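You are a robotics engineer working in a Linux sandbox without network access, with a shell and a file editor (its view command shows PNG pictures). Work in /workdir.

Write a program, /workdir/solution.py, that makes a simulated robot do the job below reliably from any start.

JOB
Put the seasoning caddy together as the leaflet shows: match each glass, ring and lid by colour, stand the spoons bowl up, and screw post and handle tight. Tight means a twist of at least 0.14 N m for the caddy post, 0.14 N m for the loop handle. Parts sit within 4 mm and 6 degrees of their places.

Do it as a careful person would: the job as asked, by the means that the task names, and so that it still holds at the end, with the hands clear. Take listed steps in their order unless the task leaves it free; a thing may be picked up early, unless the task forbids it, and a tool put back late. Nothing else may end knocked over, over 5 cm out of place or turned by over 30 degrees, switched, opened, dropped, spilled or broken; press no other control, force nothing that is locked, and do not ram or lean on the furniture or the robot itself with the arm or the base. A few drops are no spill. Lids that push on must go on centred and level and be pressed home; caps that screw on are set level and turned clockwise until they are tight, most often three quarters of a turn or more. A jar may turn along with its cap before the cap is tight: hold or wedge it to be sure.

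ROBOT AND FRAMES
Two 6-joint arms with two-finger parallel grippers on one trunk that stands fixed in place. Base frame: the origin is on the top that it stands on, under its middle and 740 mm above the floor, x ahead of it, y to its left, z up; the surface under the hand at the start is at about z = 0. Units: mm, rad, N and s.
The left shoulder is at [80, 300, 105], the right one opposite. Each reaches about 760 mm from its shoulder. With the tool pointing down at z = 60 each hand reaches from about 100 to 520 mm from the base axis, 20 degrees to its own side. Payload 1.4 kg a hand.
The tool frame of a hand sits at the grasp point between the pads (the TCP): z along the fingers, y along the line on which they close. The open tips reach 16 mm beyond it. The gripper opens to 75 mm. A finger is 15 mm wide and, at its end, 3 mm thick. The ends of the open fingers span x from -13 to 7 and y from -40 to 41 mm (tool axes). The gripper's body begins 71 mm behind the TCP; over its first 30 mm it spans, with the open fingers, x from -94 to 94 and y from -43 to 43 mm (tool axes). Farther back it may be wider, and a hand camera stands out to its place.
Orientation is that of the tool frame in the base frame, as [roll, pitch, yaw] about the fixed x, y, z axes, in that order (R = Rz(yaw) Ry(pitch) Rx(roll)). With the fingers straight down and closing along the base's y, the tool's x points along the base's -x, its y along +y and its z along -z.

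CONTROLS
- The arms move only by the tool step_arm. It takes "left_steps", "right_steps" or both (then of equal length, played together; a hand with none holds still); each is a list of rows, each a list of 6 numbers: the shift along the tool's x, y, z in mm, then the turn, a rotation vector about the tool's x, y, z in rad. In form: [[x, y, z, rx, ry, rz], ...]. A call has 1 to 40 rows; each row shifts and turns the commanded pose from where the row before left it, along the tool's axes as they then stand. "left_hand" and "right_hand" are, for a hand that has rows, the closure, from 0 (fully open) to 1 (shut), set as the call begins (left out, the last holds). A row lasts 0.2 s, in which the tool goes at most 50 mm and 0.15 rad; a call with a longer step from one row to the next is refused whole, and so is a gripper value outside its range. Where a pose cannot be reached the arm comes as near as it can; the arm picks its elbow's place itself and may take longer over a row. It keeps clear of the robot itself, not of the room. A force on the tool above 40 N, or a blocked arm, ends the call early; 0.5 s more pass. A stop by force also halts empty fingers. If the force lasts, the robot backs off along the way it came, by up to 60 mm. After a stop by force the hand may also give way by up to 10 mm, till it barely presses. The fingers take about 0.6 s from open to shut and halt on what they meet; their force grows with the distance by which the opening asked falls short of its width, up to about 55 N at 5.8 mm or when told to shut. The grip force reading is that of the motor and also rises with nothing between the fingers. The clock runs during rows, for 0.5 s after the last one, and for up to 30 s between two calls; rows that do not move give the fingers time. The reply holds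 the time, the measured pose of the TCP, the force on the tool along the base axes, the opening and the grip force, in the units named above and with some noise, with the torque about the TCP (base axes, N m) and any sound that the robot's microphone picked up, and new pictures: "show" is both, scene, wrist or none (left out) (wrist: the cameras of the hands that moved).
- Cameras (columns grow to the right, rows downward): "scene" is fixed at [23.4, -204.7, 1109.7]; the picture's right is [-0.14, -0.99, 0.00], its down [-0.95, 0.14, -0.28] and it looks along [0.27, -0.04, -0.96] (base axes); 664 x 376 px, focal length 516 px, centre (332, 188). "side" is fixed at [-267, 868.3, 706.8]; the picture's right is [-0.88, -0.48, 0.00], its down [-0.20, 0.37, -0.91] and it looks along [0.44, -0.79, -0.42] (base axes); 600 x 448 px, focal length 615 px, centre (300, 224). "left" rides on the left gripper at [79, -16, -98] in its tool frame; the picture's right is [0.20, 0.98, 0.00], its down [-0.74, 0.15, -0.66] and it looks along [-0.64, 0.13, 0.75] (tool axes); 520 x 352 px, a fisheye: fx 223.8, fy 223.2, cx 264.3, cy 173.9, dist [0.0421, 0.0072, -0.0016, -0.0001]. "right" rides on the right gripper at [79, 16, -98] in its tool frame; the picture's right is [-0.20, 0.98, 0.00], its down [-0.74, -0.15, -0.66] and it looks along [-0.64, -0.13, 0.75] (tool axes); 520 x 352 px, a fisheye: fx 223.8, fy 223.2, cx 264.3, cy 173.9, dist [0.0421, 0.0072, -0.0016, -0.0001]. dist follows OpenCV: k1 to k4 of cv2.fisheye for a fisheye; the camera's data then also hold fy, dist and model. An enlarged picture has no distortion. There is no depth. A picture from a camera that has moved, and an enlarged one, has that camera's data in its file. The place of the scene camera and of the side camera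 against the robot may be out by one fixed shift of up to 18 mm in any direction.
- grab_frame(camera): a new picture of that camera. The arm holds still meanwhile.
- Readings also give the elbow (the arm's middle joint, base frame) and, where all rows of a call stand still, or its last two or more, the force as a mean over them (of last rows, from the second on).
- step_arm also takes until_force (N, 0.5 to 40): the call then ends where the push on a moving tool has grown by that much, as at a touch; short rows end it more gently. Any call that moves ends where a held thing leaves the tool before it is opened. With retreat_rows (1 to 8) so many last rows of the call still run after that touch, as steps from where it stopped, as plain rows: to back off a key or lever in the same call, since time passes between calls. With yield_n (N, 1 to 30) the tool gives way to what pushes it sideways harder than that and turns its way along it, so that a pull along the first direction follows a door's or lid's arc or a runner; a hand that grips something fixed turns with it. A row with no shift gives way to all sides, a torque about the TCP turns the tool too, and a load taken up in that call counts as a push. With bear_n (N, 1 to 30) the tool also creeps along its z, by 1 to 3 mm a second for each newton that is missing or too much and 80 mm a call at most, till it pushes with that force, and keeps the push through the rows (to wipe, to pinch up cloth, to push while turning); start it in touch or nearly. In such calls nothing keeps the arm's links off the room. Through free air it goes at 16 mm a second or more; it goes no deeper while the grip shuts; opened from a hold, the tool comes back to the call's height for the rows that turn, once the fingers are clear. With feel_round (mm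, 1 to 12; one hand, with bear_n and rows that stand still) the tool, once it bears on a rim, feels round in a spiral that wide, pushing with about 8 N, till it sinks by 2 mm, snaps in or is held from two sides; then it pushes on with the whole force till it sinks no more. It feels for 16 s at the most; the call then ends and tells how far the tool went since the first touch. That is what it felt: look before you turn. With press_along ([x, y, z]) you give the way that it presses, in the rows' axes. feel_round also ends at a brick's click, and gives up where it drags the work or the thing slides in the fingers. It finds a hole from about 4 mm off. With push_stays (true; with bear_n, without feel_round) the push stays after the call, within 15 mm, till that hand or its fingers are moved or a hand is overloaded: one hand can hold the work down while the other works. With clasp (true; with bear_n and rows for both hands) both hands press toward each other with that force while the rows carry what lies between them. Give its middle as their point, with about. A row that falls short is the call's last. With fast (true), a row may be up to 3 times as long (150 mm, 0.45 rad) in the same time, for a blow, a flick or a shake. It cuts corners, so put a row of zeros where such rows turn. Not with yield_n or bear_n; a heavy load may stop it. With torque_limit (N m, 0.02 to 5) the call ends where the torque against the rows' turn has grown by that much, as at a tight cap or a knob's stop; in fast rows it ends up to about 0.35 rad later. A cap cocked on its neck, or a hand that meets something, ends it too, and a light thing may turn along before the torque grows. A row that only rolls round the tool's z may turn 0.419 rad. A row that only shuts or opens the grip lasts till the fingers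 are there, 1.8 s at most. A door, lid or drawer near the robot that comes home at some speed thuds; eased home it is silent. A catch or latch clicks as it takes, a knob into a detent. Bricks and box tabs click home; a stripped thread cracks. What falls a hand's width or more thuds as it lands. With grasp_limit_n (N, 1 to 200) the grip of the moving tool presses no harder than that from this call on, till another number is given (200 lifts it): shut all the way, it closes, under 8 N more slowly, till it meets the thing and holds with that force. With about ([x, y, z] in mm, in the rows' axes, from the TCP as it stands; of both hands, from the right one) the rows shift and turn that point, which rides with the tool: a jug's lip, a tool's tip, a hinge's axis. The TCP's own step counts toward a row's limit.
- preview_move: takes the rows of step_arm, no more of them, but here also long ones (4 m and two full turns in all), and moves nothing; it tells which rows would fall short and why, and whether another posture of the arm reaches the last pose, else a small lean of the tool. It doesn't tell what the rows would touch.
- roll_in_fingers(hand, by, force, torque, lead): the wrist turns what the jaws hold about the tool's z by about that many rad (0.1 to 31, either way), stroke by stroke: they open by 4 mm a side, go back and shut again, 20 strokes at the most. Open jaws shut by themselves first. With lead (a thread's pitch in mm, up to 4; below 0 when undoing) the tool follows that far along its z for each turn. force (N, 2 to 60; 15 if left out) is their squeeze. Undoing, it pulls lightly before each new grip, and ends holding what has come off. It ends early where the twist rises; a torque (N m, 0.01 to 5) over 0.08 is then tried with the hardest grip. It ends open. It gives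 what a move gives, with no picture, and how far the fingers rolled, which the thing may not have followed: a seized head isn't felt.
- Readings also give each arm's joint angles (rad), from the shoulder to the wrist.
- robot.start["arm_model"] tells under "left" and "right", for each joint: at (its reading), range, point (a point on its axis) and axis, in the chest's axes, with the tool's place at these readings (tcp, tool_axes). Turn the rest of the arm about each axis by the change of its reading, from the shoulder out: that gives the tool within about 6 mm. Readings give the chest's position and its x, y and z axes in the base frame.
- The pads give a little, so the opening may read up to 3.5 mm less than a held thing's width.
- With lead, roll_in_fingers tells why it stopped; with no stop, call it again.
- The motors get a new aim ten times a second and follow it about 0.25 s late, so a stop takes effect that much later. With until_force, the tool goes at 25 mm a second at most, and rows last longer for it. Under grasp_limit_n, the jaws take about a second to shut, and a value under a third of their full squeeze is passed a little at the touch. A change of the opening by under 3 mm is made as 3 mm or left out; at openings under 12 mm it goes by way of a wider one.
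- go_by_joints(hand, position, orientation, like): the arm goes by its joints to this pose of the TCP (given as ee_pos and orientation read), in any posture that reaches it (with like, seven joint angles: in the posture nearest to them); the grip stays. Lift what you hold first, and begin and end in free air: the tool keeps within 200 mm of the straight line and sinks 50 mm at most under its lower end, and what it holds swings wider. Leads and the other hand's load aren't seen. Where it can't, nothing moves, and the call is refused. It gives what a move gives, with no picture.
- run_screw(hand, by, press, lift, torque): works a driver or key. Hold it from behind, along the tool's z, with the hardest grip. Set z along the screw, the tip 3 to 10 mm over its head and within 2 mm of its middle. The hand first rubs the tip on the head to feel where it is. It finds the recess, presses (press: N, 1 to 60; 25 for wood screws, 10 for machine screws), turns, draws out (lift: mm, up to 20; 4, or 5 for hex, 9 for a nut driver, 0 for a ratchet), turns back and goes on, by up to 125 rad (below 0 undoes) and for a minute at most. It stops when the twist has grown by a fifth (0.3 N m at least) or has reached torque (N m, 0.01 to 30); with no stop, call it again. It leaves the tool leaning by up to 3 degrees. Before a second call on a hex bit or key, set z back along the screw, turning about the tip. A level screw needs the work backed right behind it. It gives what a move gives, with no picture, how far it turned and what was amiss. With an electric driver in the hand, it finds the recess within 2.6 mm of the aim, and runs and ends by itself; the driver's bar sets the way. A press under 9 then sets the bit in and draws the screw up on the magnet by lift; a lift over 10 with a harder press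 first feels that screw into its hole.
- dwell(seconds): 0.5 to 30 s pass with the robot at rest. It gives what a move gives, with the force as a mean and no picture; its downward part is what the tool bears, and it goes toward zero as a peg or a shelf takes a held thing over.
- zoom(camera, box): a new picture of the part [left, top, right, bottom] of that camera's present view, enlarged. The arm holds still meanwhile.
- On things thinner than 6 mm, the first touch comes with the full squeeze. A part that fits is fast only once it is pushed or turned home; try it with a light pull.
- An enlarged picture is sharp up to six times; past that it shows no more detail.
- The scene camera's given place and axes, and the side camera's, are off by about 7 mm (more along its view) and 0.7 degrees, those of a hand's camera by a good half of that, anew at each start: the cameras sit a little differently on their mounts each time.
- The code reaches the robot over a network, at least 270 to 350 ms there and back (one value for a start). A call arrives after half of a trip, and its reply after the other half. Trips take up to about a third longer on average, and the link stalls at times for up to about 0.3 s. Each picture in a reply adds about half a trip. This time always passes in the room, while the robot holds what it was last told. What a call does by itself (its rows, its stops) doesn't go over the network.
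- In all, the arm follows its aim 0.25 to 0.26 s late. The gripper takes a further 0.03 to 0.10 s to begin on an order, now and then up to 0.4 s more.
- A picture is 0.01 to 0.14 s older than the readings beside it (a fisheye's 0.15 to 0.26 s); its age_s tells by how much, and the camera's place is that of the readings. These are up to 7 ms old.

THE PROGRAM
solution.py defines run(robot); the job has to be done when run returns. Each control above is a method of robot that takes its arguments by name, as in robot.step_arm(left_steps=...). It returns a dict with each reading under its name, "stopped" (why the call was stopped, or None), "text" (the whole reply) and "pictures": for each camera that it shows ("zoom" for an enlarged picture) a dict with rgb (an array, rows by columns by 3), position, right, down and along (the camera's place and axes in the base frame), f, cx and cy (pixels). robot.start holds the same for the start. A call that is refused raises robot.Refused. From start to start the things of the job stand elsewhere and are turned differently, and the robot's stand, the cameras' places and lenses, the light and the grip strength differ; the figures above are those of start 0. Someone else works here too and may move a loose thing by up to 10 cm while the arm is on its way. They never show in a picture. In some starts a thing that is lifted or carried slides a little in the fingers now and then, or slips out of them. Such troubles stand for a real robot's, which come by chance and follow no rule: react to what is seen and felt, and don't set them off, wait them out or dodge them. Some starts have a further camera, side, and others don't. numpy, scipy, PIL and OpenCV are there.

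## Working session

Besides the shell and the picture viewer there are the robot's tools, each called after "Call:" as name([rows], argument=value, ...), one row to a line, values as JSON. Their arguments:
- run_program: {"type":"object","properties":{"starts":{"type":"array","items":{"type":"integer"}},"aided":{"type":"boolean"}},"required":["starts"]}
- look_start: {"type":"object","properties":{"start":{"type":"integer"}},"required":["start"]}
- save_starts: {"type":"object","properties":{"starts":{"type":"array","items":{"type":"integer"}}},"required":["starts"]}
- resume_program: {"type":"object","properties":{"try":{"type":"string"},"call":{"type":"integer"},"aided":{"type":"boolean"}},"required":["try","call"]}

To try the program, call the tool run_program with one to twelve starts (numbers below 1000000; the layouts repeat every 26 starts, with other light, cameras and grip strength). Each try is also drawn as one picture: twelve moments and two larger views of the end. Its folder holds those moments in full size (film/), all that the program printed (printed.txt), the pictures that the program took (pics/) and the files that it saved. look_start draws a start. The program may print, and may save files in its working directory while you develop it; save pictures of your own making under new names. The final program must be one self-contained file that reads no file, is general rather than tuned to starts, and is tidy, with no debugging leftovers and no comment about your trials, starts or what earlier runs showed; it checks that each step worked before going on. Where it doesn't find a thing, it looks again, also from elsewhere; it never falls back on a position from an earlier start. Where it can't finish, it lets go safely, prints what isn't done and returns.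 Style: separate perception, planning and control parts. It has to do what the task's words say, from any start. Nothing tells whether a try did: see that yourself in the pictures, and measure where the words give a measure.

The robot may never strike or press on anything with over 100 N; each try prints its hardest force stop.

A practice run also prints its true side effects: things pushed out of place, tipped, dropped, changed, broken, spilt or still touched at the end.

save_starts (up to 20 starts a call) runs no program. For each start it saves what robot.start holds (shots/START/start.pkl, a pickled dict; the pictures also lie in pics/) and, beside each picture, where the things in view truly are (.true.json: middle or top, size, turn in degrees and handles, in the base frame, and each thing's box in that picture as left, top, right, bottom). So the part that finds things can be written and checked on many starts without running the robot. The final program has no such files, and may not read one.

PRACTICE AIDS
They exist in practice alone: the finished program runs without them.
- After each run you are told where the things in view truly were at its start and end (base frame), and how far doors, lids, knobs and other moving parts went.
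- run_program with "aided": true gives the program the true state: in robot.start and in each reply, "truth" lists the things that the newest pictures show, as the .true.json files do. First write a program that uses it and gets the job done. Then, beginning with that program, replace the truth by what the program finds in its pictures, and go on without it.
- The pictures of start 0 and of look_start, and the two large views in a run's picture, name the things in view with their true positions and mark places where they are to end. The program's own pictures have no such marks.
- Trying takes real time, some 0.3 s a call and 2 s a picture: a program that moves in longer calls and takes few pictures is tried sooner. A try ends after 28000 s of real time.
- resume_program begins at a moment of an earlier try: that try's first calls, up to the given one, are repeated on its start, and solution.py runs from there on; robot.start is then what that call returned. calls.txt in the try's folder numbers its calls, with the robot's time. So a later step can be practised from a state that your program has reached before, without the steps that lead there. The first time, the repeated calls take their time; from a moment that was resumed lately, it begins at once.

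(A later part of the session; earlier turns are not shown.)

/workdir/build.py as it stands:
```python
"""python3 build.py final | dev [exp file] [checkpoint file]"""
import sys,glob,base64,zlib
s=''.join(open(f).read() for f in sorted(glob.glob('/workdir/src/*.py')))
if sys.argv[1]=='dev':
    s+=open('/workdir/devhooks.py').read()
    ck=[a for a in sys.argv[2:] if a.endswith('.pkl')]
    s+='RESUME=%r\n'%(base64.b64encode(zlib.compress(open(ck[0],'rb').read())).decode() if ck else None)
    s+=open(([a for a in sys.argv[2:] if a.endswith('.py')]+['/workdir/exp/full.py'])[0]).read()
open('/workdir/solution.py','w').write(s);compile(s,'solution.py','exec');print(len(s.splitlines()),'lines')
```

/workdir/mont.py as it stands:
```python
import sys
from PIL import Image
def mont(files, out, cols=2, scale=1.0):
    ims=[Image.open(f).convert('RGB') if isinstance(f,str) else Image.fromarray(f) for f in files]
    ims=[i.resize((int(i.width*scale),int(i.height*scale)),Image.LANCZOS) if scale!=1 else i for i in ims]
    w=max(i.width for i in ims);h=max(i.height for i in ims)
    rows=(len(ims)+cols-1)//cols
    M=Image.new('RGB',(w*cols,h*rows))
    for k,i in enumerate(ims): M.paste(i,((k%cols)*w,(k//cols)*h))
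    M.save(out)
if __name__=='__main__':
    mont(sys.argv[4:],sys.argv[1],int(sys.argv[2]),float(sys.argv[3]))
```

Call:
run_program(starts=[1], aided=true)

```text
start 1: the program ran to its end; ended at 8 s after 11 calls; force stops 0; side effects: none; picture: runs/008_start1/film.png
truly, at the start (base frame, mm): caddy foot middle [256.0, -143.0, 40.0], turned -59.0 degrees; chilli flakes glass middle [396.0, -353.0, 38.0], turned -106.0 degrees; red lid middle [412.0, -450.0, 15.0], turned -78.0 degrees; seasoning spoon middle [283.0, -539.0, 63.0], turned -89.0 degrees; sugar glass middle [293.0, -324.0, 38.0], turned -79.0 degrees; white lid middle [286.0, -423.0, 15.0], turned -79.0 degrees; seasoning spoon middle [343.0, -538.0, 63.0], turned -89.0 degrees; fish sauce glass middle [121.0, 46.0, 38.0], turned -123.0 degrees; yellow lid middle [141.0, 183.0, 15.0], turned -93.0 degrees; seasoning spoon middle [403.0, -537.0, 63.0], turned -89.0 degrees; vinegar glass middle [185.0, -329.0, 38.0], turned -129.0 degrees; green lid middle [82.0, -435.0, 15.0], turned -122.0 degrees; seasoning spoon middle [463.0, -537.0, 63.0], turned -89.0 degrees; ring frame middle [351.0, 100.0, 26.0], turned -89.0 degrees; caddy post middle [305.0, 272.0, 44.0], turned -74.0 degrees; loop handle middle [397.0, 298.0, 51.0], turned -74.0 degrees
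truly, at the end (base frame, mm): caddy foot middle [256.0, -143.0, 40.0], turned -59.0 degrees; chilli flakes glass middle [396.0, -353.0, 38.0], turned -106.0 degrees; red lid middle [412.0, -450.0, 15.0], turned -78.0 degrees; seasoning spoon middle [283.0, -539.0, 63.0], turned -89.0 degrees; sugar glass middle [293.0, -324.0, 38.0], turned -79.0 degrees; white lid middle [286.0, -423.0, 15.0], turned -79.0 degrees; seasoning spoon middle [343.0, -538.0, 63.0], turned -89.0 degrees; fish sauce glass middle [121.0, 46.0, 38.0], turned -123.0 degrees; yellow lid middle [141.0, 183.0, 15.0], turned -93.0 degrees; seasoning spoon middle [403.0, -537.0, 63.0], turned -89.0 degrees; vinegar glass middle [185.0, -329.0, 38.0], turned -129.0 degrees; green lid middle [82.0, -435.0, 15.0], turned -122.0 degrees; seasoning spoon middle [463.0, -537.0, 63.0], turned -89.0 degrees; ring frame middle [351.0, 100.0, 26.0], turned -89.0 degrees; caddy post middle [305.0, 272.0, 44.0], turned -74.0 degrees; loop handle middle [397.0, 298.0, 51.0], turned -74.0 degrees
fingers 0.926829268292683 [-4.31 -0.37 -3.58 -0.   -0.01  0.  ]
fingers 0.8680555555555556 [ 3.69 -2.59 -3.44  0.   -0.01  0.  ]
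   [11] search scene foot: ok q 0.88 d [-5.8  1.8  1.6] [ 0.4  0.2 -0. ] m1 slant 0.0 true [256.0, -143.0, 40.0] yaw -59.0 tilt 0 est-true [-34.55  16.13   0.  ]
   [11] search scene ring frame: ok q 0.88 d [ 0.3 -1.6 -0.3] [-0.1 -0.1  2. ] m0 slant 0.0 true [351.0, 100.0, 26.0] yaw -89.0 tilt 0 est-true [-81.88  25.75  -0.  ]
   [11] search scene spoon rack: ok q 0.91 d [-9.  -5.1 -8.6] [-1.1  0.   1.4] m4 slant 0.0 
   [11] search scene stand: ok q 0.81 d [ -1.1 -12.8  28.1] [-0.4 -0.4 -3.3] m3 slant 0.1 
   [11] search scene leaflet: ok q 0.70 d [ 27.5  75.  -95. ] [ 0.3  1.7 -1.3] m31 slant 0.2 
   [11] search scene red lid: ok q 1.00 d [-0.7  3.   9.1] [-0.1 -0.   0. ] m0 slant 0.0 true [412.0, -450.0, 15.0] yaw -78.0 tilt 0 est-true [30.75 29.04 -0.5 ]
   [11] search scene white lid: ok q 1.00 d [2.4 3.1 9.3] [ 0.  0. -0.] m1 slant 0.0 true [286.0, -423.0, 15.0] yaw -79.0 tilt 0 est-true [31.43 12.27 -0.5 ]
   [11] search scene green lid: ok q 1.00 d [-0.5  1.2  1.9] [ 0.  0. -0.] m0 slant 0.0 true [82.0, -435.0, 15.0] yaw -122.0 tilt 0 est-true [ 36.65 -24.09  -0.5 ]
   [11] search scene yellow lid: ok q 1.00 d [ 0.6  4.4 -2.5] [-0.6 -0.5  0. ] m2 slant 0.1 true [141.0, 183.0, 15.0] yaw -93.0 tilt 0 est-true [4756.27 2018.84   -0.49]
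   [11] search scene red glass: no candidates
   [11] search scene white glass: NO q 0.10 0.14 0.13 0.05 0.11 d [ 9.8 -5.9 10. ] [0.  0.2 0. ] m8 slant 0.0 true [293.0, -324.0, 38.0] yaw -79.0 tilt 0 est-true [-293.  324.    0.]
   [11] search scene green glass: NO q 0.18 0.18 0.20 0.16 0.14 d [ 1.7 -7.1 -9.4] [ 0.3  0.1 -0. ] m5 slant 0.0 true [185.0, -329.0, 38.0] yaw -129.0 tilt 0 est-true [-185.  329.    0.]
   [11] search scene yellow glass: NO q 0.19 0.17 0.14 d [-9.9  8.3  7.8] [-0.1 -0.1 -0. ] m6 slant 0.0 true [121.0, 46.0, 38.0] yaw -123.0 tilt 0 est-true [-121.  -46.    0.]
real time 21
```

```bash
cd /workdir && ls && wc -l src/*.py devhooks.py dev.py build.py
```

```text
build.py
dev.py
devhooks.py
exp
lg.py
mont.py
pics
runs
shots
solution.py
src
start0
tmp
  190 src/10_geometry.py
  238 src/20_shapes.py
  290 src/30_vision.py
  356 src/40_world.py
  233 src/50_plan.py
  118 src/60_control.py
   21 src/70_job.py
   81 devhooks.py
   43 dev.py
    9 build.py
 1579 total
```

```bash
cd /workdir && cat src/00*.py src/10_geometry.py src/20_shapes.py 2>/dev/null
```

```text
"""Assembles the seasoning caddy: ring frame, post, glasses, lids, loop handle, spoons.

Perception  fits 3-D models of the parts to picture edges and keeps one joint estimate of the
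            parts' poses and of the errors of arms and cameras.
Planning    chooses arm, grasp and path by reach and clearance.
Control     moves the soft arms accurately, grips, presses and turns.
Job         goes through the leaflet's steps and checks each of them.

Units are mm, rad, N and N m. Poses are 4 x 4 matrices in the base frame.
"""
import itertools
import math
from dataclasses import dataclass, field

import cv2
import numpy as np
from scipy.spatial import ConvexHull
from scipy.spatial.transform import Rotation

# ======================================================================================
# Geometry and kinematics
# ======================================================================================

DEG = math.pi / 180
HANDS = ("left", "right")


class Trouble(Exception):
    """A step did not work out; the message says what was seen or felt."""


def norm(vectors):
    return np.linalg.norm(vectors, axis=-1)


def unit(vectors):
    return vectors / (norm(vectors)[..., None] + 1e-12)


def wrap(angle, period=2 * math.pi):
    return (angle + period / 2) % period - period / 2


def shift(x=0.0, y=0.0, z=0.0):
    pose = np.tile(np.eye(4), np.broadcast(x, y, z).shape + (1, 1))
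    pose[..., 0, 3], pose[..., 1, 3], pose[..., 2, 3] = x, y, z
    return pose


def turn(axis, angle):
    """Rotation about the axis "x", "y" or "z"; the angle may be an array."""
    i, j = {"x": (1, 2), "y": (2, 0), "z": (0, 1)}[axis]
    pose = np.tile(np.eye(4), np.shape(angle) + (1, 1))
    pose[..., i, i] = pose[..., j, j] = np.cos(angle)
    pose[..., j, i] = np.sin(angle)
    pose[..., i, j] = -np.sin(angle)
    return pose


def twist(step):
    """Pose of a six-number step: a shift, then a rotation vector."""
    step = np.asarray(step, float)
    pose = shift(step[..., 0], step[..., 1], step[..., 2])
    pose[..., :3, :3] = Rotation.from_rotvec(step[..., 3:]).as_matrix()
    return pose


def inverse(pose):
    return np.linalg.inv(pose)


def step_between(start, end):
    """The six-number step, in the axes of start, that leads to end."""
    relative = inverse(start) @ end
    return np.r_[relative[:3, 3], Rotation.from_matrix(relative[:3, :3]).as_rotvec()]


def blend(start, end, share):
    return start @ twist(step_between(start, end) * share)


def apply(pose, points):
    return np.asarray(points, float) @ np.swapaxes(pose[..., :3, :3], -1, -2) + (
        pose[:3, 3] if pose.ndim == 2 else pose[..., None, :3, 3])


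def adjoint(pose):
    """Carries a small step from the pose's own axes to those of its parent."""
    matrix = np.kron(np.eye(2), pose[:3, :3])
    matrix[:3, 3:] = np.cross(pose[:3, 3], pose[:3, :3], axisb=0, axisc=0)
    return matrix


def yaw_of(pose):
    return math.atan2(pose[1, 0], pose[0, 0])


def slant_of(pose):
    """Angle between the pose's z axis and the vertical."""
    return math.acos(np.clip(pose[2, 2], -1, 1))


def upright(pose):
    return shift(*pose[:3, 3]) @ turn("z", yaw_of(pose))


POINTING_DOWN = np.diag([-1.0, 1.0, -1.0, 1.0])


def attitude(heading, tilt=0.0, lean=0.0):
    """Tool orientation. Heading runs from the camera to the fingers, tilt swings the fingers
    that way from straight down, and lean swings them sideways."""
    return turn("z", heading) @ turn("y", -np.asarray(tilt)) @ turn("x", lean) @ POINTING_DOWN


class Kinematics:
    """One six-joint arm: swivel, shoulder, elbow, wrist pitch, wrist lean and roll."""

    UPPER_ARM, FOREARM, WRIST = 264.0, np.array([245.0, 0.0, 60.0]), 74.0
    TOOL = shift(-44.0, 0.0, -166.3) @ POINTING_DOWN
    LOW = np.array([-2.583, -1.536, 0.035, -1.536, 0.035, -2.059])
    HIGH = np.array([3.019, 2.059, 3.054, 1.536, 3.107, 2.059])

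    def __init__(self, hand):
        self.sign = -1 if hand == "left" else 1
        self.base = np.array([60.0, -300.0 * self.sign, 105.0])

    def links(self, joints):
        """Poses at the six joints and, last, of the tool."""
        q = np.moveaxis(np.asarray(joints, float), -1, 0)
        steps = (shift(*self.base) @ turn("z", self.sign * q[0]),
                 shift(20.0) @ turn("y", q[1]),
                 shift(z=self.UPPER_ARM) @ turn("y", q[2] - math.pi / 2),
                 shift(*self.FOREARM) @ turn("y", q[3] - math.pi / 2),
                 shift(z=-self.WRIST) @ turn("x", -self.sign * (q[4] - math.pi / 2)),
                 turn("z", -self.sign * q[5]),
                 self.TOOL)
        return list(itertools.accumulate(steps, np.matmul))

    def tool(self, joints):
        return self.links(joints)[-1]

    def axes(self, joints):
        """A point on each joint's axis, the axes' directions, and the tool pose."""
        links = self.links(joints)
        directions = [self.sign * links[0][:3, 2], *(link[:3, 1] for link in links[1:4]),
                      -self.sign * links[4][:3, 0], -self.sign * links[5][:3, 2]]
        return np.array([link[:3, 3] for link in links[:6]]), np.array(directions), links[6]

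    def joints(self, tool):
        """Joint angles for tool poses; a pose out of reach gives a stretched elbow."""
        wrist = tool @ inverse(self.TOOL)
        x, y, z = np.moveaxis(wrist[..., :3, 3] - self.base, -1, 0)
        swivel = np.arctan2(y, x)
        rest = turn("z", -swivel) @ wrist
        pitch = np.arctan2(rest[..., 0, 2], rest[..., 2, 2])
        lean = -np.arcsin(np.clip(rest[..., 1, 2], -1, 1))
        roll = np.arctan2(rest[..., 1, 0], rest[..., 1, 1])
        out = np.hypot(x, y) - 20.0 + self.WRIST * np.sin(pitch)
        up = z + self.WRIST * np.cos(pitch)
        span, upper, fore = np.hypot(out, up), self.UPPER_ARM, norm(self.FOREARM)
        spread = np.arccos(np.clip((upper**2 + span**2 - fore**2) / (2 * upper * span), -1, 1))
        shoulder = np.arctan2(out, up) - spread
        forearm = math.atan2(self.FOREARM[2], self.FOREARM[0]) - np.arctan2(
            up - upper * np.cos(shoulder), out - upper * np.sin(shoulder))
        return np.stack([self.sign * swivel, shoulder, forearm - shoulder + math.pi / 2,
                         pitch - forearm + math.pi / 2, math.pi / 2 - self.sign * lean,
                         -self.sign * roll], axis=-1)

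    def margin(self, joints):
        """How far the joints are from their nearest limit, a nearly straight elbow included."""
        low = self.LOW + [0, 0, 0.45, 0, 0, 0]
        return np.minimum(joints - low, self.HIGH - joints).min(axis=-1)

    def weight_torques(self, joints, payload):
        """Torque of the arm's own weight and of a payload (kg) about each joint."""
        points, directions, tool = self.axes(joints)
        masses = np.array([1.2, 1.0, 0.45, 0.4, 0.8, payload])
        centres = np.array([points[1:3].mean(0), points[2:4].mean(0), points[3], points[4],
                            apply(tool, [-35, 0, -100]), tool[:3, 3]])
        return np.array([
            np.cross(centres[first:] - point, [0, 0, -0.00981]) @ direction @ masses[first:]
            for first, point, direction in zip((0, 0, 1, 2, 4, 4), points, directions)])

    def bearing(self, place):
        """Direction from the arm's base to a place."""
        return math.atan2(place[1] - self.base[1], place[0] - self.base[0])


KINEMATICS = {hand: Kinematics(hand) for hand in HANDS}


# ======================================================================================
# Models of the parts
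# ======================================================================================

TABLE, WOOD, RED, GREEN, YELLOW, WHITE, HOLE, HAND, STEEL, MIRROR, FILLING = range(11)
COLOURS = {"red": RED, "white": WHITE, "green": GREEN, "yellow": YELLOW}


class Lathe:
    """A solid of revolution. The profile runs up the outside and holds (radius, height,
    material up to the next point); frame places the solid's axes in the part."""

    def __init__(self, profile, frame=np.eye(4), squash=1.0):
        self.rigid = frame
        self.frame = frame @ np.diag([1.0, squash, 1.0, 1.0])
        self.to_own = inverse(self.frame)
        corners = np.array([point[:2] for point in profile], float)
        self.start, self.end = corners[:-1], corners[1:]
        self.materials = np.array([point[2] for point in profile[:-1]])
        self.low, self.high = np.minimum(self.start, self.end), np.maximum(self.start, self.end)

    def cast(self, eye, rays):
        """Where each ray first meets the solid, in ray lengths, and the material there."""
        x, y, z = apply(self.to_own, eye)
        dx, dy, dz = (rays @ self.to_own[:3, :3].T).T[:, :, None]
        widening, rise = (self.end - self.start).T
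        flat = np.abs(rise) < 1e-6
        slope = widening / np.where(flat, 1.0, rise)
        radius = self.start[:, 0] + slope * (z - self.start[:, 1])
        a = dx**2 + dy**2 - (slope * dz)**2
        b = dx * x + dy * y - radius * slope * dz
        with np.errstate(all="ignore"):
            root = np.sqrt(b**2 - a * (x**2 + y**2 - radius**2))
            depth = (self.start[:, 1] - z) / dz
            reach = np.hypot(x + depth * dx, y + depth * dy)
            hit = flat & (depth > 0) & (reach >= self.low[:, 0]) & (reach <= self.high[:, 0])
            depth = np.where(hit, depth, np.inf)
            for other in ((-b - root) / a, (-b + root) / a):
                height = z + other * dz
                hit = ~flat & (other > 0) & (height >= self.low[:, 1]) & (height <= self.high[:, 1])
                depth = np.where(hit & (other < depth), other, depth)
        return depth.min(axis=1), self.materials[depth.argmin(axis=1)]

    def outline(self, eye, spacing):
        """Points and tangents of the lines that may show as edges from the eye."""
        eye = apply(self.to_own, eye)
        widening, rise = (self.end - self.start).T
        points, tangents = [], []
        for k, (radius, height) in enumerate(self.start):
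            if radius > 0:
                angle = np.linspace(0, 2 * math.pi, max(12, int(6.3 * radius / spacing)), False)
                cos, sin = np.cos(angle), np.sin(angle)
                facing = [rise[n] * (eye[0] * cos + eye[1] * sin - radius)
                          > widening[n] * (eye[2] - height) for n in (k - 1, k)]
                border = self.materials[k - 1] != self.materials[k]
                shows = (facing[0] != facing[1]) | (border & facing[0])
                points.append(np.c_[radius * cos, radius * sin, height + 0 * cos][shows])
                tangents.append(np.c_[-sin, cos, 0 * cos][shows])
            if abs(rise[k]) > 1e-6:
                slope = widening[k] / rise[k]
                cosine = (radius + slope * (eye[2] - height)) / (norm(eye[:2]) + 1e-9)
                count = round(abs(rise[k]) / spacing) if abs(cosine) < 1 else 0
                for side in (-1, 1) if count else ():
                    angle = math.atan2(eye[1], eye[0]) + side * math.acos(cosine)
                    out = np.array([math.cos(angle), math.sin(angle), 0.0])
                    along = slope * out + [0, 0, 1]
                    points.append(radius * out + [0, 0, height]
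                                  + np.outer((np.arange(count) + 0.5) / count * rise[k], along))
                    tangents.append(np.tile(along, (count, 1)))
        return apply(self.frame, np.vstack(points)), np.vstack(tangents) @ self.frame[:3, :3].T

    def surface(self):
        """Points spread over the surface, and their materials."""
        points, materials = [], []
        for start, end, material in zip(self.start, self.end, self.materials):
            count = math.ceil(norm(end - start) / 12)
            for share in (np.arange(count) + 0.5) / count:
                radius, height = start + share * (end - start)
                angle = np.linspace(0, 2 * math.pi, int(np.clip(radius / 1.8, 3, 16)), False)
                points += [(radius * math.cos(a), radius * math.sin(a), height) for a in angle]
                materials += [material] * len(angle)
        return apply(self.frame, points), np.array(materials)

    def distance(self, points):
        """Distance to the solid, taken as a stack of full discs."""
        own = apply(inverse(self.rigid), points)
        radius, height = norm(own[:, :2])[:, None], own[:, 2:]
        walls = self.end[:, 1] > self.start[:, 1]
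        out = radius - self.high[walls, 0]
        beyond = np.maximum(self.low[walls, 1] - height, height - self.high[walls, 1])
        return np.where((out > 0) & (beyond > 0), np.hypot(out, beyond),
                        np.maximum(out, beyond)).min(axis=1)


class Block:
    """A convex solid of one material, given by its corners."""

    def __init__(self, corners, material):
        self.corners, self.material = np.array(corners, float), material
        hull = ConvexHull(self.corners)
        self.planes, self.faces = hull.equations, hull.simplices
        self.creases = [(face, other, *np.intersect1d(self.faces[face], self.faces[other]))
                        for face, others in enumerate(hull.neighbors)
                        for other in others if other > face]

    def cast(self, eye, rays):
        closing = rays @ self.planes[:, :3].T
        with np.errstate(all="ignore"):
            depth = -(self.planes @ np.r_[eye, 1]) / closing
        enter = np.where(closing < 0, depth, 0).max(axis=1)
        leave = np.where(closing > 0, depth, np.inf).min(axis=1)
        return np.where(enter < leave, enter, np.inf), np.full(len(rays), self.material)

    def outline(self, eye, spacing):
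        facing = self.planes @ np.r_[eye, 1] > 0
        points, tangents = [np.empty((0, 3))], [np.empty((0, 3))]
        for face, other, first, last in self.creases:
            if facing[face] != facing[other]:
                along = self.corners[last] - self.corners[first]
                count = math.ceil(norm(along) / spacing)
                points.append(self.corners[first]
                              + np.outer((np.arange(count) + 0.5) / count, along))
                tangents.append(np.tile(unit(along), (count, 1)))
        return np.vstack(points), np.vstack(tangents)

    def surface(self):
        shares = np.array([(a, b, 9 - a - b) for a in (1, 4, 7) for b in (1, 4, 7) if a + b < 9])
        points = (shares / 9 @ self.corners[self.faces]).reshape(-1, 3)
        return points, np.full(len(points), self.material)

    def distance(self, points):
        return (points @ self.planes[:, :3].T + self.planes[:, 3]).max(axis=1)


class Shape:
    """A rigid part made of several solids."""

    def __init__(self, *solids):
        self.solids = solids
        surfaces = [solid.surface() for solid in solids]
        self.points, self.materials = (np.concatenate(column) for column in zip(*surfaces))
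        extent = np.vstack([self.points] + [s.corners for s in solids if isinstance(s, Block)])
        self.centre = (extent.min(axis=0) + extent.max(axis=0)) / 2
        self.radius = norm(extent - self.centre).max() + 3

    def cast(self, eye, rays):
        depth, material = np.full(len(rays), np.inf), np.full(len(rays), TABLE)
        near = np.flatnonzero(norm(np.cross(unit(rays), self.centre - eye)) < self.radius)
        for solid in self.solids if len(near) else ():
            own_depth, own_material = solid.cast(eye, rays[near])
            closer = own_depth < depth[near]
            depth[near[closer]], material[near[closer]] = own_depth[closer], own_material[closer]
        return depth, material

    def outline(self, eye, spacing):
        lines = [solid.outline(eye, spacing) for solid in self.solids]
        return (np.vstack(column) for column in zip(*lines))

    def distance(self, points):
        return np.min([solid.distance(points) for solid in self.solids], axis=0)


def box(length, width, height, material):
    return Block(list(itertools.product((-length / 2, length / 2), (-width / 2, width / 2),
                                        (0, height))), material)


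def ring_solid(colour, place):
    corners = [(28.6, 24), (33, 24), (33, 36), (30.3, 36), (28.6, 34.3), (28.6, 24)]
    return Lathe([(*corner, colour) for corner in corners], shift(*place))


def tube_solid(place):
    return Lathe([(0, 0, MIRROR), (10.5, 0, MIRROR), (10.5, 38, WHITE), (6.5, 38, WHITE),
                  (5, 36.3, HOLE), (5, 3, HOLE), (0, 3, HOLE)], shift(*place))


def glass_shape(colour):
    return Shape(Lathe([(0, 8.2, FILLING), (22.4, 8.2, FILLING), (24.4, 57, FILLING),
                        (0, 57, FILLING)]),
                 Lathe([(26.9, 59.2, colour), (27.3, 59.2, colour), (27.3, 73.8, colour),
                        (26.9, 73.8, colour), (26.9, 59.2, colour)]))


def lid_shape(colour):
    corners = [(0, 0), (23, 0), (23, 7), (28.5, 7), (28.5, 10), (9.5, 16), (9.5, 27), (7.5, 29),
               (0, 29)]
    return Shape(Lathe([(*corner, colour) for corner in corners]))


def fingers_shape(opening):
    """Both fingers in tool axes, as slices that are each convex."""
    solids = []
    for side in (-1, 1):
        sections = [[(x, side * (opening / 2 + y), z)
                     for x, y in ((near, 0), (far, 0), (far, thin), (near, thick))]
                    for z, near, far, thick, thin in FINGER]
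        solids += [Block(lower + upper, HAND) for lower, upper in zip(sections, sections[1:])]
    return Shape(*solids)


# Cross-sections of a finger: z, x of its camera side and far side, thickness at these two.
FINGER = ((16, 6.5, -6.4, 2.8, 2), (-8, 6.5, -23.6, 7, 2), (-34, 6.5, -42.5, 16.6, 2.5),
          (-56, 6.5, -92, 25, 8))
PALM = Shape(Block(list(itertools.product((-94, 8), (-62, 62), (-90, -54))), HAND))

FOOT_TOP, STUD_TOP, HUB_TOP, TUBE_TOP, RING_TOP = 16.0, 80.0, 52.0, 38.0, 36.0
GLASS_TOP, PLUG_DEPTH, POST_SHOULDER, POST_TOP, LOOP_CENTRE = 76.0, 7.0, 52.0, 64.0, 47.0
STAND_TOP, STAND_PLACE, RACK_TOP, RACK_FLOOR, TUBE_FLOOR = 12.0, 47.5, 32.0, 5.0, 3.0
RINGS = {"red": (33, 33), "white": (33, -33), "green": (-33, 33), "yellow": (-33, -33)}
TUBES = ((64, 0), (0, 64), (0, -64), (-64, 0))
RACK_HOLES = (-90, -30, 30, 90)

FOOT = Shape(Lathe([(0, 0, WOOD), (86.8, 0, WOOD), (86.8, 13.6, WOOD), (84.3, FOOT_TOP, WOOD),
                    (3.9, FOOT_TOP, MIRROR), (3.9, 68, STEEL), (3.9, 79, STEEL),
                    (3, STUD_TOP, STEEL), (0, STUD_TOP, STEEL)]))
FRAME = Shape(*(ring_solid(COLOURS[colour], place) for colour, place in RINGS.items()),
              *(tube_solid(place) for place in TUBES),
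              Lathe([(4.4, 0, MIRROR), (13.5, 0, MIRROR), (13.5, HUB_TOP, WHITE),
                     (4.4, HUB_TOP, HOLE), (4.4, 0, HOLE)]))
POST = Shape(Lathe([(0, 0, MIRROR), (10.85, 0, MIRROR), (10.85, 49.5, MIRROR),
                    (9.3, POST_SHOULDER, STEEL), (3.9, POST_SHOULDER, MIRROR), (3.9, 63, MIRROR),
                    (3, POST_TOP, STEEL), (0, POST_TOP, STEEL)]))
HANDLE = Shape(Lathe([(0, 0, MIRROR), (10.9, 0, MIRROR), (10.9, 14, STEEL), (6.9, 21, STEEL),
                      (0, 21, STEEL)]),
               Lathe([(24.4 + 4.5 * math.cos(a), 4.5 * math.sin(a), STEEL)
                      for a in np.linspace(0, 2 * math.pi, 17)],
                     shift(z=LOOP_CENTRE) @ turn("x", math.pi / 2), squash=1.02))
SPOON = Shape(Lathe([(0, 0, WOOD), (4.35, 0, WOOD), (4.35, 69, WOOD), (2, 70, MIRROR),
                     (2, 85, MIRROR), (0, 85, MIRROR)]),
              Lathe([(11 * math.sin(a), 99.3 - 15.8 * math.cos(a), MIRROR)
                     for a in np.linspace(0, math.pi, 13)], squash=0.26))
STAND = Shape(box(175, 73.5, STAND_TOP, WOOD))
RACK = Shape(box(234, 60, RACK_TOP, WOOD))
LEAFLET = Shape(Block([(x, y, z) for x, z in ((0, 0), (130, 250), (260, 0)) for y in (-190, 190)],
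                      WHITE))
```

```bash
cd /workdir && cat src/30_vision.py
```

```text
# ======================================================================================
# Perception: pictures, and models fitted to their edges
# ======================================================================================

def soft(value, width):
    """Smooth step from 0 to 1 where the value passes zero."""
    return 0.5 + 0.5 * np.tanh(value / (2 * width))


def sample(image, pixels):
    pixels = np.asarray(pixels, np.float32) - 0.5
    return cv2.remap(image, pixels, None, cv2.INTER_LINEAR, borderMode=cv2.BORDER_REPLICATE)


def colour_tones(rgb):
    """Redness, blueness and brightness, each as a logarithm."""
    red, green, blue = cv2.split(np.log(rgb + np.float32(8)))
    return np.dstack([red - green, blue - green, green])


def table_tone(rgb, otherwise=(-0.28, 0.0, 4.85)):
    """Colour tone of the blue-green table, which serves as the picture's white balance."""
    tones = colour_tones(rgb[::3, ::3].astype(np.float32)).reshape(-1, 3)
    table = tones[(tones[:, 0] < -0.12) & (tones[:, 0] > -0.6) & (np.abs(tones[:, 1]) < 0.17)]
    return np.median(table, axis=0) if len(table) > 0.06 * len(tones) else np.array(otherwise)


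def material_maps(rgb, table):
    """For each material, how well each pixel's colour fits it."""
    red, blue, bright = cv2.split((colour_tones(rgb) - table).astype(np.float32))
    maps = np.zeros((FILLING + 1,) + red.shape, np.float32)
    grey = soft(red - 0.12, 0.03) * soft(0.44 - red, 0.04) * soft(0.16 - np.abs(blue), 0.04)
    maps[TABLE] = soft(0.13 - np.abs(red), 0.03) * soft(0.15 - np.abs(blue), 0.04)
    maps[WOOD] = (soft(red - 0.33, 0.04) * soft(1.05 - red, 0.06) * soft(-blue - 0.1, 0.03)
                  * soft(blue + 0.58, 0.05))
    maps[RED] = soft(red - 0.7, 0.1) * soft(blue + 0.2, 0.05)
    maps[GREEN] = soft(0.05 - red, 0.05) * soft(-blue - 0.22, 0.05)
    maps[YELLOW] = soft(red - 0.2, 0.05) * soft(-blue - 0.55, 0.07) * soft(0.8 - red, 0.06)
    maps[WHITE] = maps[STEEL] = grey * soft(bright - 0.12, 0.07)
    maps[HOLE] = soft(-bright - 0.75, 0.1)
    maps[HAND] = grey * soft(-bright, 0.07)
    return maps


class Lens:
    """Pinhole or fisheye projection from camera axes to pixels."""

    def __init__(self, focal, centre, size, distortion=None):
        self.focal, self.centre = np.array(focal, float), np.array(centre, float)
        self.size, self.distortion = np.array(size), distortion

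    @classmethod
    def of(cls, picture):
        return cls((picture["f"], picture.get("fy", picture["f"])), (picture["cx"], picture["cy"]),
                   picture["rgb"].shape[1::-1], picture.get("dist"))

    def project(self, points):
        if self.distortion is None:
            return points[..., :2] / np.maximum(points[..., 2:], 1e-3) * self.focal + self.centre
        across = norm(points[..., :2]) + 1e-9
        angle = np.arctan2(across, points[..., 2])
        bent = angle * np.polyval([*self.distortion[::-1], 1], angle**2)
        return points[..., :2] * (bent / across)[..., None] * self.focal + self.centre

    def shows(self, pixels, border=3):
        return ((pixels > border) & (pixels < self.size - border)).all(axis=-1)


class View:
    """A picture, prepared for finding edges between materials."""

    def __init__(self, rgb, lens, table):
        self.rgb, self.lens, self.table = rgb, lens, table
        self.smooth = cv2.GaussianBlur(rgb.astype(np.float32), (0, 0), 0.8)
        self.stack = np.vstack(material_maps(self.smooth, table))

    def reduced(self, factor):
        if factor == 1:
            return self
        rgb = cv2.resize(self.rgb, None, fx=1 / factor, fy=1 / factor, interpolation=cv2.INTER_AREA)
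        lens = Lens(self.lens.focal / factor, self.lens.centre / factor, rgb.shape[1::-1],
                    self.lens.distortion)
        return View(rgb, lens, self.table)

    def likeness(self, materials, pixels):
        """How much the pixels (one row for each material given) look like that material."""
        pixels = np.clip(pixels, 1, self.lens.size - 1)
        pixels[..., 1] += materials[:, None] * self.lens.size[1]
        return sample(self.stack, pixels)

    def evidence(self, edges, pixels, reach):
        """Colour contrast across the edges at the pixels (a row for each edge), and the
        agreement, from 0 to 1, of the colours on its two sides with the model."""
        normal = edges.normals[:, None].astype(np.float32)
        pixels = pixels.astype(np.float32)
        contrast = norm(sample(self.smooth, pixels + reach * normal)
                        - sample(self.smooth, pixels - reach * normal))
        before, after = pixels - 2.5 * normal, pixels + 2.5 * normal
        inner = self.likeness(edges.inner, before) * (1 - self.likeness(edges.inner, after))
        outer = self.likeness(edges.outer, after) * (1 - self.likeness(edges.outer, before))
        vague = ((edges.inner >= STEEL) | (edges.inner == edges.outer))[:, None]
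        trust = np.where(vague | (edges.outer != TABLE)[:, None], 0.7, 0.25)
        agreement = np.maximum(np.maximum(inner, trust * outer), np.where(vague, 0.3, 0.03))
        return contrast, agreement * self.lens.shows(pixels)


def paste_tile(mosaic, lens, picture):
    """Draws an enlarged picture into a mosaic of the same camera, at the mosaic's brightness."""
    own = Lens.of(picture)
    scale = lens.focal / own.focal
    matrix = np.c_[np.diag(scale), lens.centre - 0.5 - scale * (own.centre - 0.5)]
    size = tuple(int(side) for side in lens.size)
    tile = cv2.warpAffine(picture["rgb"], matrix, size, borderMode=cv2.BORDER_REPLICATE)
    inside = cv2.warpAffine(np.ones(own.size[::-1], np.float32), matrix, size) > 0.99
    gain = np.median(mosaic[inside]) / max(np.median(tile[inside]), 1)
    mosaic[inside] = np.clip(tile[inside] * gain, 0, 255)


@dataclass
class Edges:
    """Points on a part's visible edges, with the materials on their two sides."""
    points: np.ndarray
    pixels: np.ndarray
    normals: np.ndarray
    inner: np.ndarray
    outer: np.ndarray


def cast_rays(scene, rays):
    """Nearest hit of camera rays on (shape, pose in camera axes) pairs."""
    depth, material = np.full(len(rays), np.inf), np.full(len(rays), TABLE)
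    for shape, pose in scene:
        own_depth, own_material = shape.cast(-pose[:3, 3] @ pose[:3, :3], rays @ pose[:3, :3])
        material = np.where(own_depth < depth, own_material, material)
        depth = np.minimum(depth, own_depth)
    return depth, material


def visible_edges(lens, shape, pose, scene, spacing=4.0):
    """The edges that a part at this pose (camera axes) shows among the other things."""
    pixel_size = norm(apply(pose, shape.centre)) / lens.focal[0]
    points, tangents = shape.outline(inverse(pose)[:3, 3], spacing * pixel_size)
    rays = apply(pose, points)
    inside = lens.shows(lens.project(rays)) & (rays[:, 2] > 0)
    points, rays, tangents = points[inside], rays[inside], tangents[inside] @ pose[:3, :3].T
    aside = unit(np.cross(tangents, rays)) * norm(rays)[:, None] / lens.focal[0]
    level = 1 - 0.7 / norm(rays)
    (depth_a, material_a), (depth_b, material_b) = (
        cast_rays([(shape, pose)], rays + sign * aside) for sign in (1, -1))
    flip = depth_a < depth_b
    aside[flip] *= -1
    inner, outer = np.where(flip, material_a, material_b), np.where(flip, material_b, material_a)
    far = np.maximum(depth_a, depth_b)
    keep = np.flatnonzero((far > level) & (inner != outer))
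    behind, background = cast_rays(scene, rays[keep] + 2 * aside[keep])
    outer[keep] = np.where(behind < far[keep], background, outer[keep])
    covered = np.minimum(behind, cast_rays(scene, rays[keep] - 2 * aside[keep])[0])
    keep = keep[covered > level[keep] - 3 / norm(rays[keep])]
    pixels = lens.project(rays[keep])
    normals = unit(lens.project(rays[keep] + 0.01 * tangents[keep]) - pixels) @ [[0, -1], [1, 0]]
    normals *= np.sign(((lens.project(rays[keep] + aside[keep]) - pixels) * normals).sum(1))[:, None]
    return Edges(points[keep], pixels, normals, inner[keep], outer[keep])


def edge_motion(lens, edges, pose):
    """How far each edge moves along its normal for a small step of the part."""
    moved = lens.project(apply(pose @ twist(np.eye(6) * 1e-4), edges.points))
    return ((moved - edges.pixels) * edges.normals).sum(axis=-1).T / 1e-4


@dataclass
class Fit:
    """What one picture says of a part's pose in camera axes.

    quality is the share of the model's edges that were found. information and pull describe
    the measurement alone, as a Gaussian over steps from the fitted pose."""
    pose: np.ndarray
    quality: float = 0.0
    information: np.ndarray = None
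    pull: np.ndarray = None


def rough_fit(view, shape, pose, covariance, scene):
    """Tries many poses drawn from the expected spread and closes in on the best one."""
    random = np.random.default_rng(0)
    root = np.linalg.cholesky(covariance)
    best = np.zeros((1, 6))
    for count, spread in ((5000, 1.5), (2000, 0.35), (1000, 0.12)):
        centre = pose @ twist(root @ best[0])
        edges = visible_edges(view.lens, shape, centre, scene, spacing=3.0)
        if len(edges.points) < 8:
            return centre
        few = random.permutation(len(edges.points))[:110]
        edges = Edges(*(column[few] for column in vars(edges).values()))
        draws = best[random.integers(len(best), size=count)] + spread * random.normal(size=(count, 6))
        draws[:len(best)] = best
        pixels = view.lens.project(apply(pose @ twist(draws @ root.T), edges.points))
        contrast, agreement = view.evidence(edges, pixels.swapaxes(0, 1), 1.5)
        score = (agreement * contrast / (contrast + 25)).mean(axis=0)
        best = draws[np.argsort(0.01 * score.max() * (draws**2).sum(axis=1) - score)[:12]]
    return pose @ twist(root @ best[0])


def match_edges(view, edges, tolerance):
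    """Offset along its normal to the picture edge that suits each model edge, and its weight."""
    offsets = np.arange(-2.5 * tolerance - 1, 2.5 * tolerance + 1.01, 0.5)
    pixels = edges.pixels[:, None] + edges.normals[:, None] * offsets[:, None]
    contrast, agreement = view.evidence(edges, pixels, 0.5)
    before, here, after = contrast[:, :-2], contrast[:, 1:-1], contrast[:, 2:]
    peak = (here >= before) & (here > after)
    exact = offsets[1:-1] + 0.25 * peak * (before - after) / np.minimum(
        before - 2 * here + after, -1e-6)
    weight = peak * agreement[:, 1:-1] * here / (here + 12) * np.exp(-0.5 * (exact / tolerance)**2)
    rows, best = np.arange(len(weight)), weight.argmax(axis=1)
    return exact[rows, best], weight[rows, best]


def fit_shape(view, shape, expected, covariance, scene):
    """Fits a part's model to the picture, near its expected pose (camera axes).

    A seventh unknown swells the outline evenly, so that blur does not pass for nearness."""
    edges = visible_edges(view.lens, shape, expected, scene)
    if len(edges.points) < 12:
        return Fit(expected)
    motion = edge_motion(view.lens, edges, expected)
    spread = math.sqrt(np.einsum("ij,jk,ik->i", motion, covariance, motion).max())
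    pose, tolerance = expected, max(2.0, 1.5 * spread)
    if spread > 3:
        size = shape.radius * view.lens.focal[0] / norm(apply(expected, shape.centre))
        factor = int(np.clip(min(size / 45, spread / 4), 1, 4))
        pose = rough_fit(view.reduced(factor), shape, expected, covariance, scene)
        tolerance = 2.0 + 1.5 * factor
    prior = np.zeros((7, 7))
    prior[:6, :6], prior[6, 6] = np.linalg.inv(covariance), 1 / 0.35**2
    for tolerance in np.geomspace(tolerance, 1.3, 3 + int(tolerance / 2.5)):
        edges = visible_edges(view.lens, shape, pose, scene)
        if len(edges.points) < 12:
            return Fit(expected)
        offsets, weights = match_edges(view, edges, tolerance)
        motion = np.c_[edge_motion(view.lens, edges, pose), np.ones(len(offsets))]
        noise = (0.25 * tolerance)**2 * max(1.0, weights.sum() / 25)
        strayed, step = np.r_[step_between(expected, pose), 0], np.zeros(7)
        for _ in range(6):
            misfit = offsets - motion @ step
            weighted = motion.T * weights / (1 + (misfit / (0.4 * tolerance))**2) / noise
            information = weighted @ motion + prior
            step = np.linalg.solve(information, weighted @ offsets - prior @ strayed)
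        pose = pose @ twist(step[:6])
    needed = np.where((edges.inner >= STEEL) | (edges.inner == edges.outer), 0.06, 0.1)
    quality = np.mean((weights > needed) & (np.abs(misfit) < 1.0))
    measured = np.linalg.inv(np.linalg.inv(information)[:6, :6]) - prior[:6, :6]
    return Fit(pose, quality, measured, prior[:6, :6] @ step_between(expected, pose))


def colour_candidates(view, camera, shape, rests, area, count):
    """Places on the table where the colours suit the part lying in one of the rest poses.

    area is (x_min, x_max, y_min, y_max). Gives up to count poses, the likeliest first."""
    random = np.random.default_rng(0)
    known = np.flatnonzero((shape.materials <= WHITE) | (shape.materials == STEEL))
    known = known[np.resize(random.permutation(len(known)), 48)]
    stride = float(np.clip(shape.radius / 8, 4, 16))
    places = np.mgrid[area[0]:area[1]:stride, area[2]:area[3]:stride, 0:1].reshape(3, -1).T
    to_camera = inverse(camera)
    places = places[view.lens.shows(view.lens.project(apply(to_camera, places)))]
    materials, scores = shape.materials[known], []
    if not len(places):
        return []
    offsets = (places @ to_camera[:3, :3].T).astype(np.float32)

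    def likeness(points):
        points = apply(to_camera, points).astype(np.float32)
        return np.concatenate([
            view.likeness(materials, view.lens.project(points[:, None] + part)).mean(axis=0)
            for part in np.array_split(offsets, len(offsets) // 20000 + 1)])

    for rest in rests:
        core, centre = apply(rest, shape.points[known]), apply(rest, shape.centre)
        outward = unit((core - centre) * [1, 1, 0])
        extent = ((apply(rest, shape.points) - centre) @ outward.T).max(axis=0)
        halo = core + outward * (extent + 14 - ((core - centre) * outward).sum(axis=1))[:, None]
        scores.append(likeness(core) - 0.8 * likeness(halo))
    score, best_rest, found = np.max(scores, axis=0), np.argmax(scores, axis=0), []
    while len(found) < count and score.max() > 0.04:
        best = score.argmax()
        found.append(shift(*places[best]) @ rests[best_rest[best]])
        score[norm(places - places[best]) < max(25.0, 0.5 * shape.radius)] = 0
    return found
```

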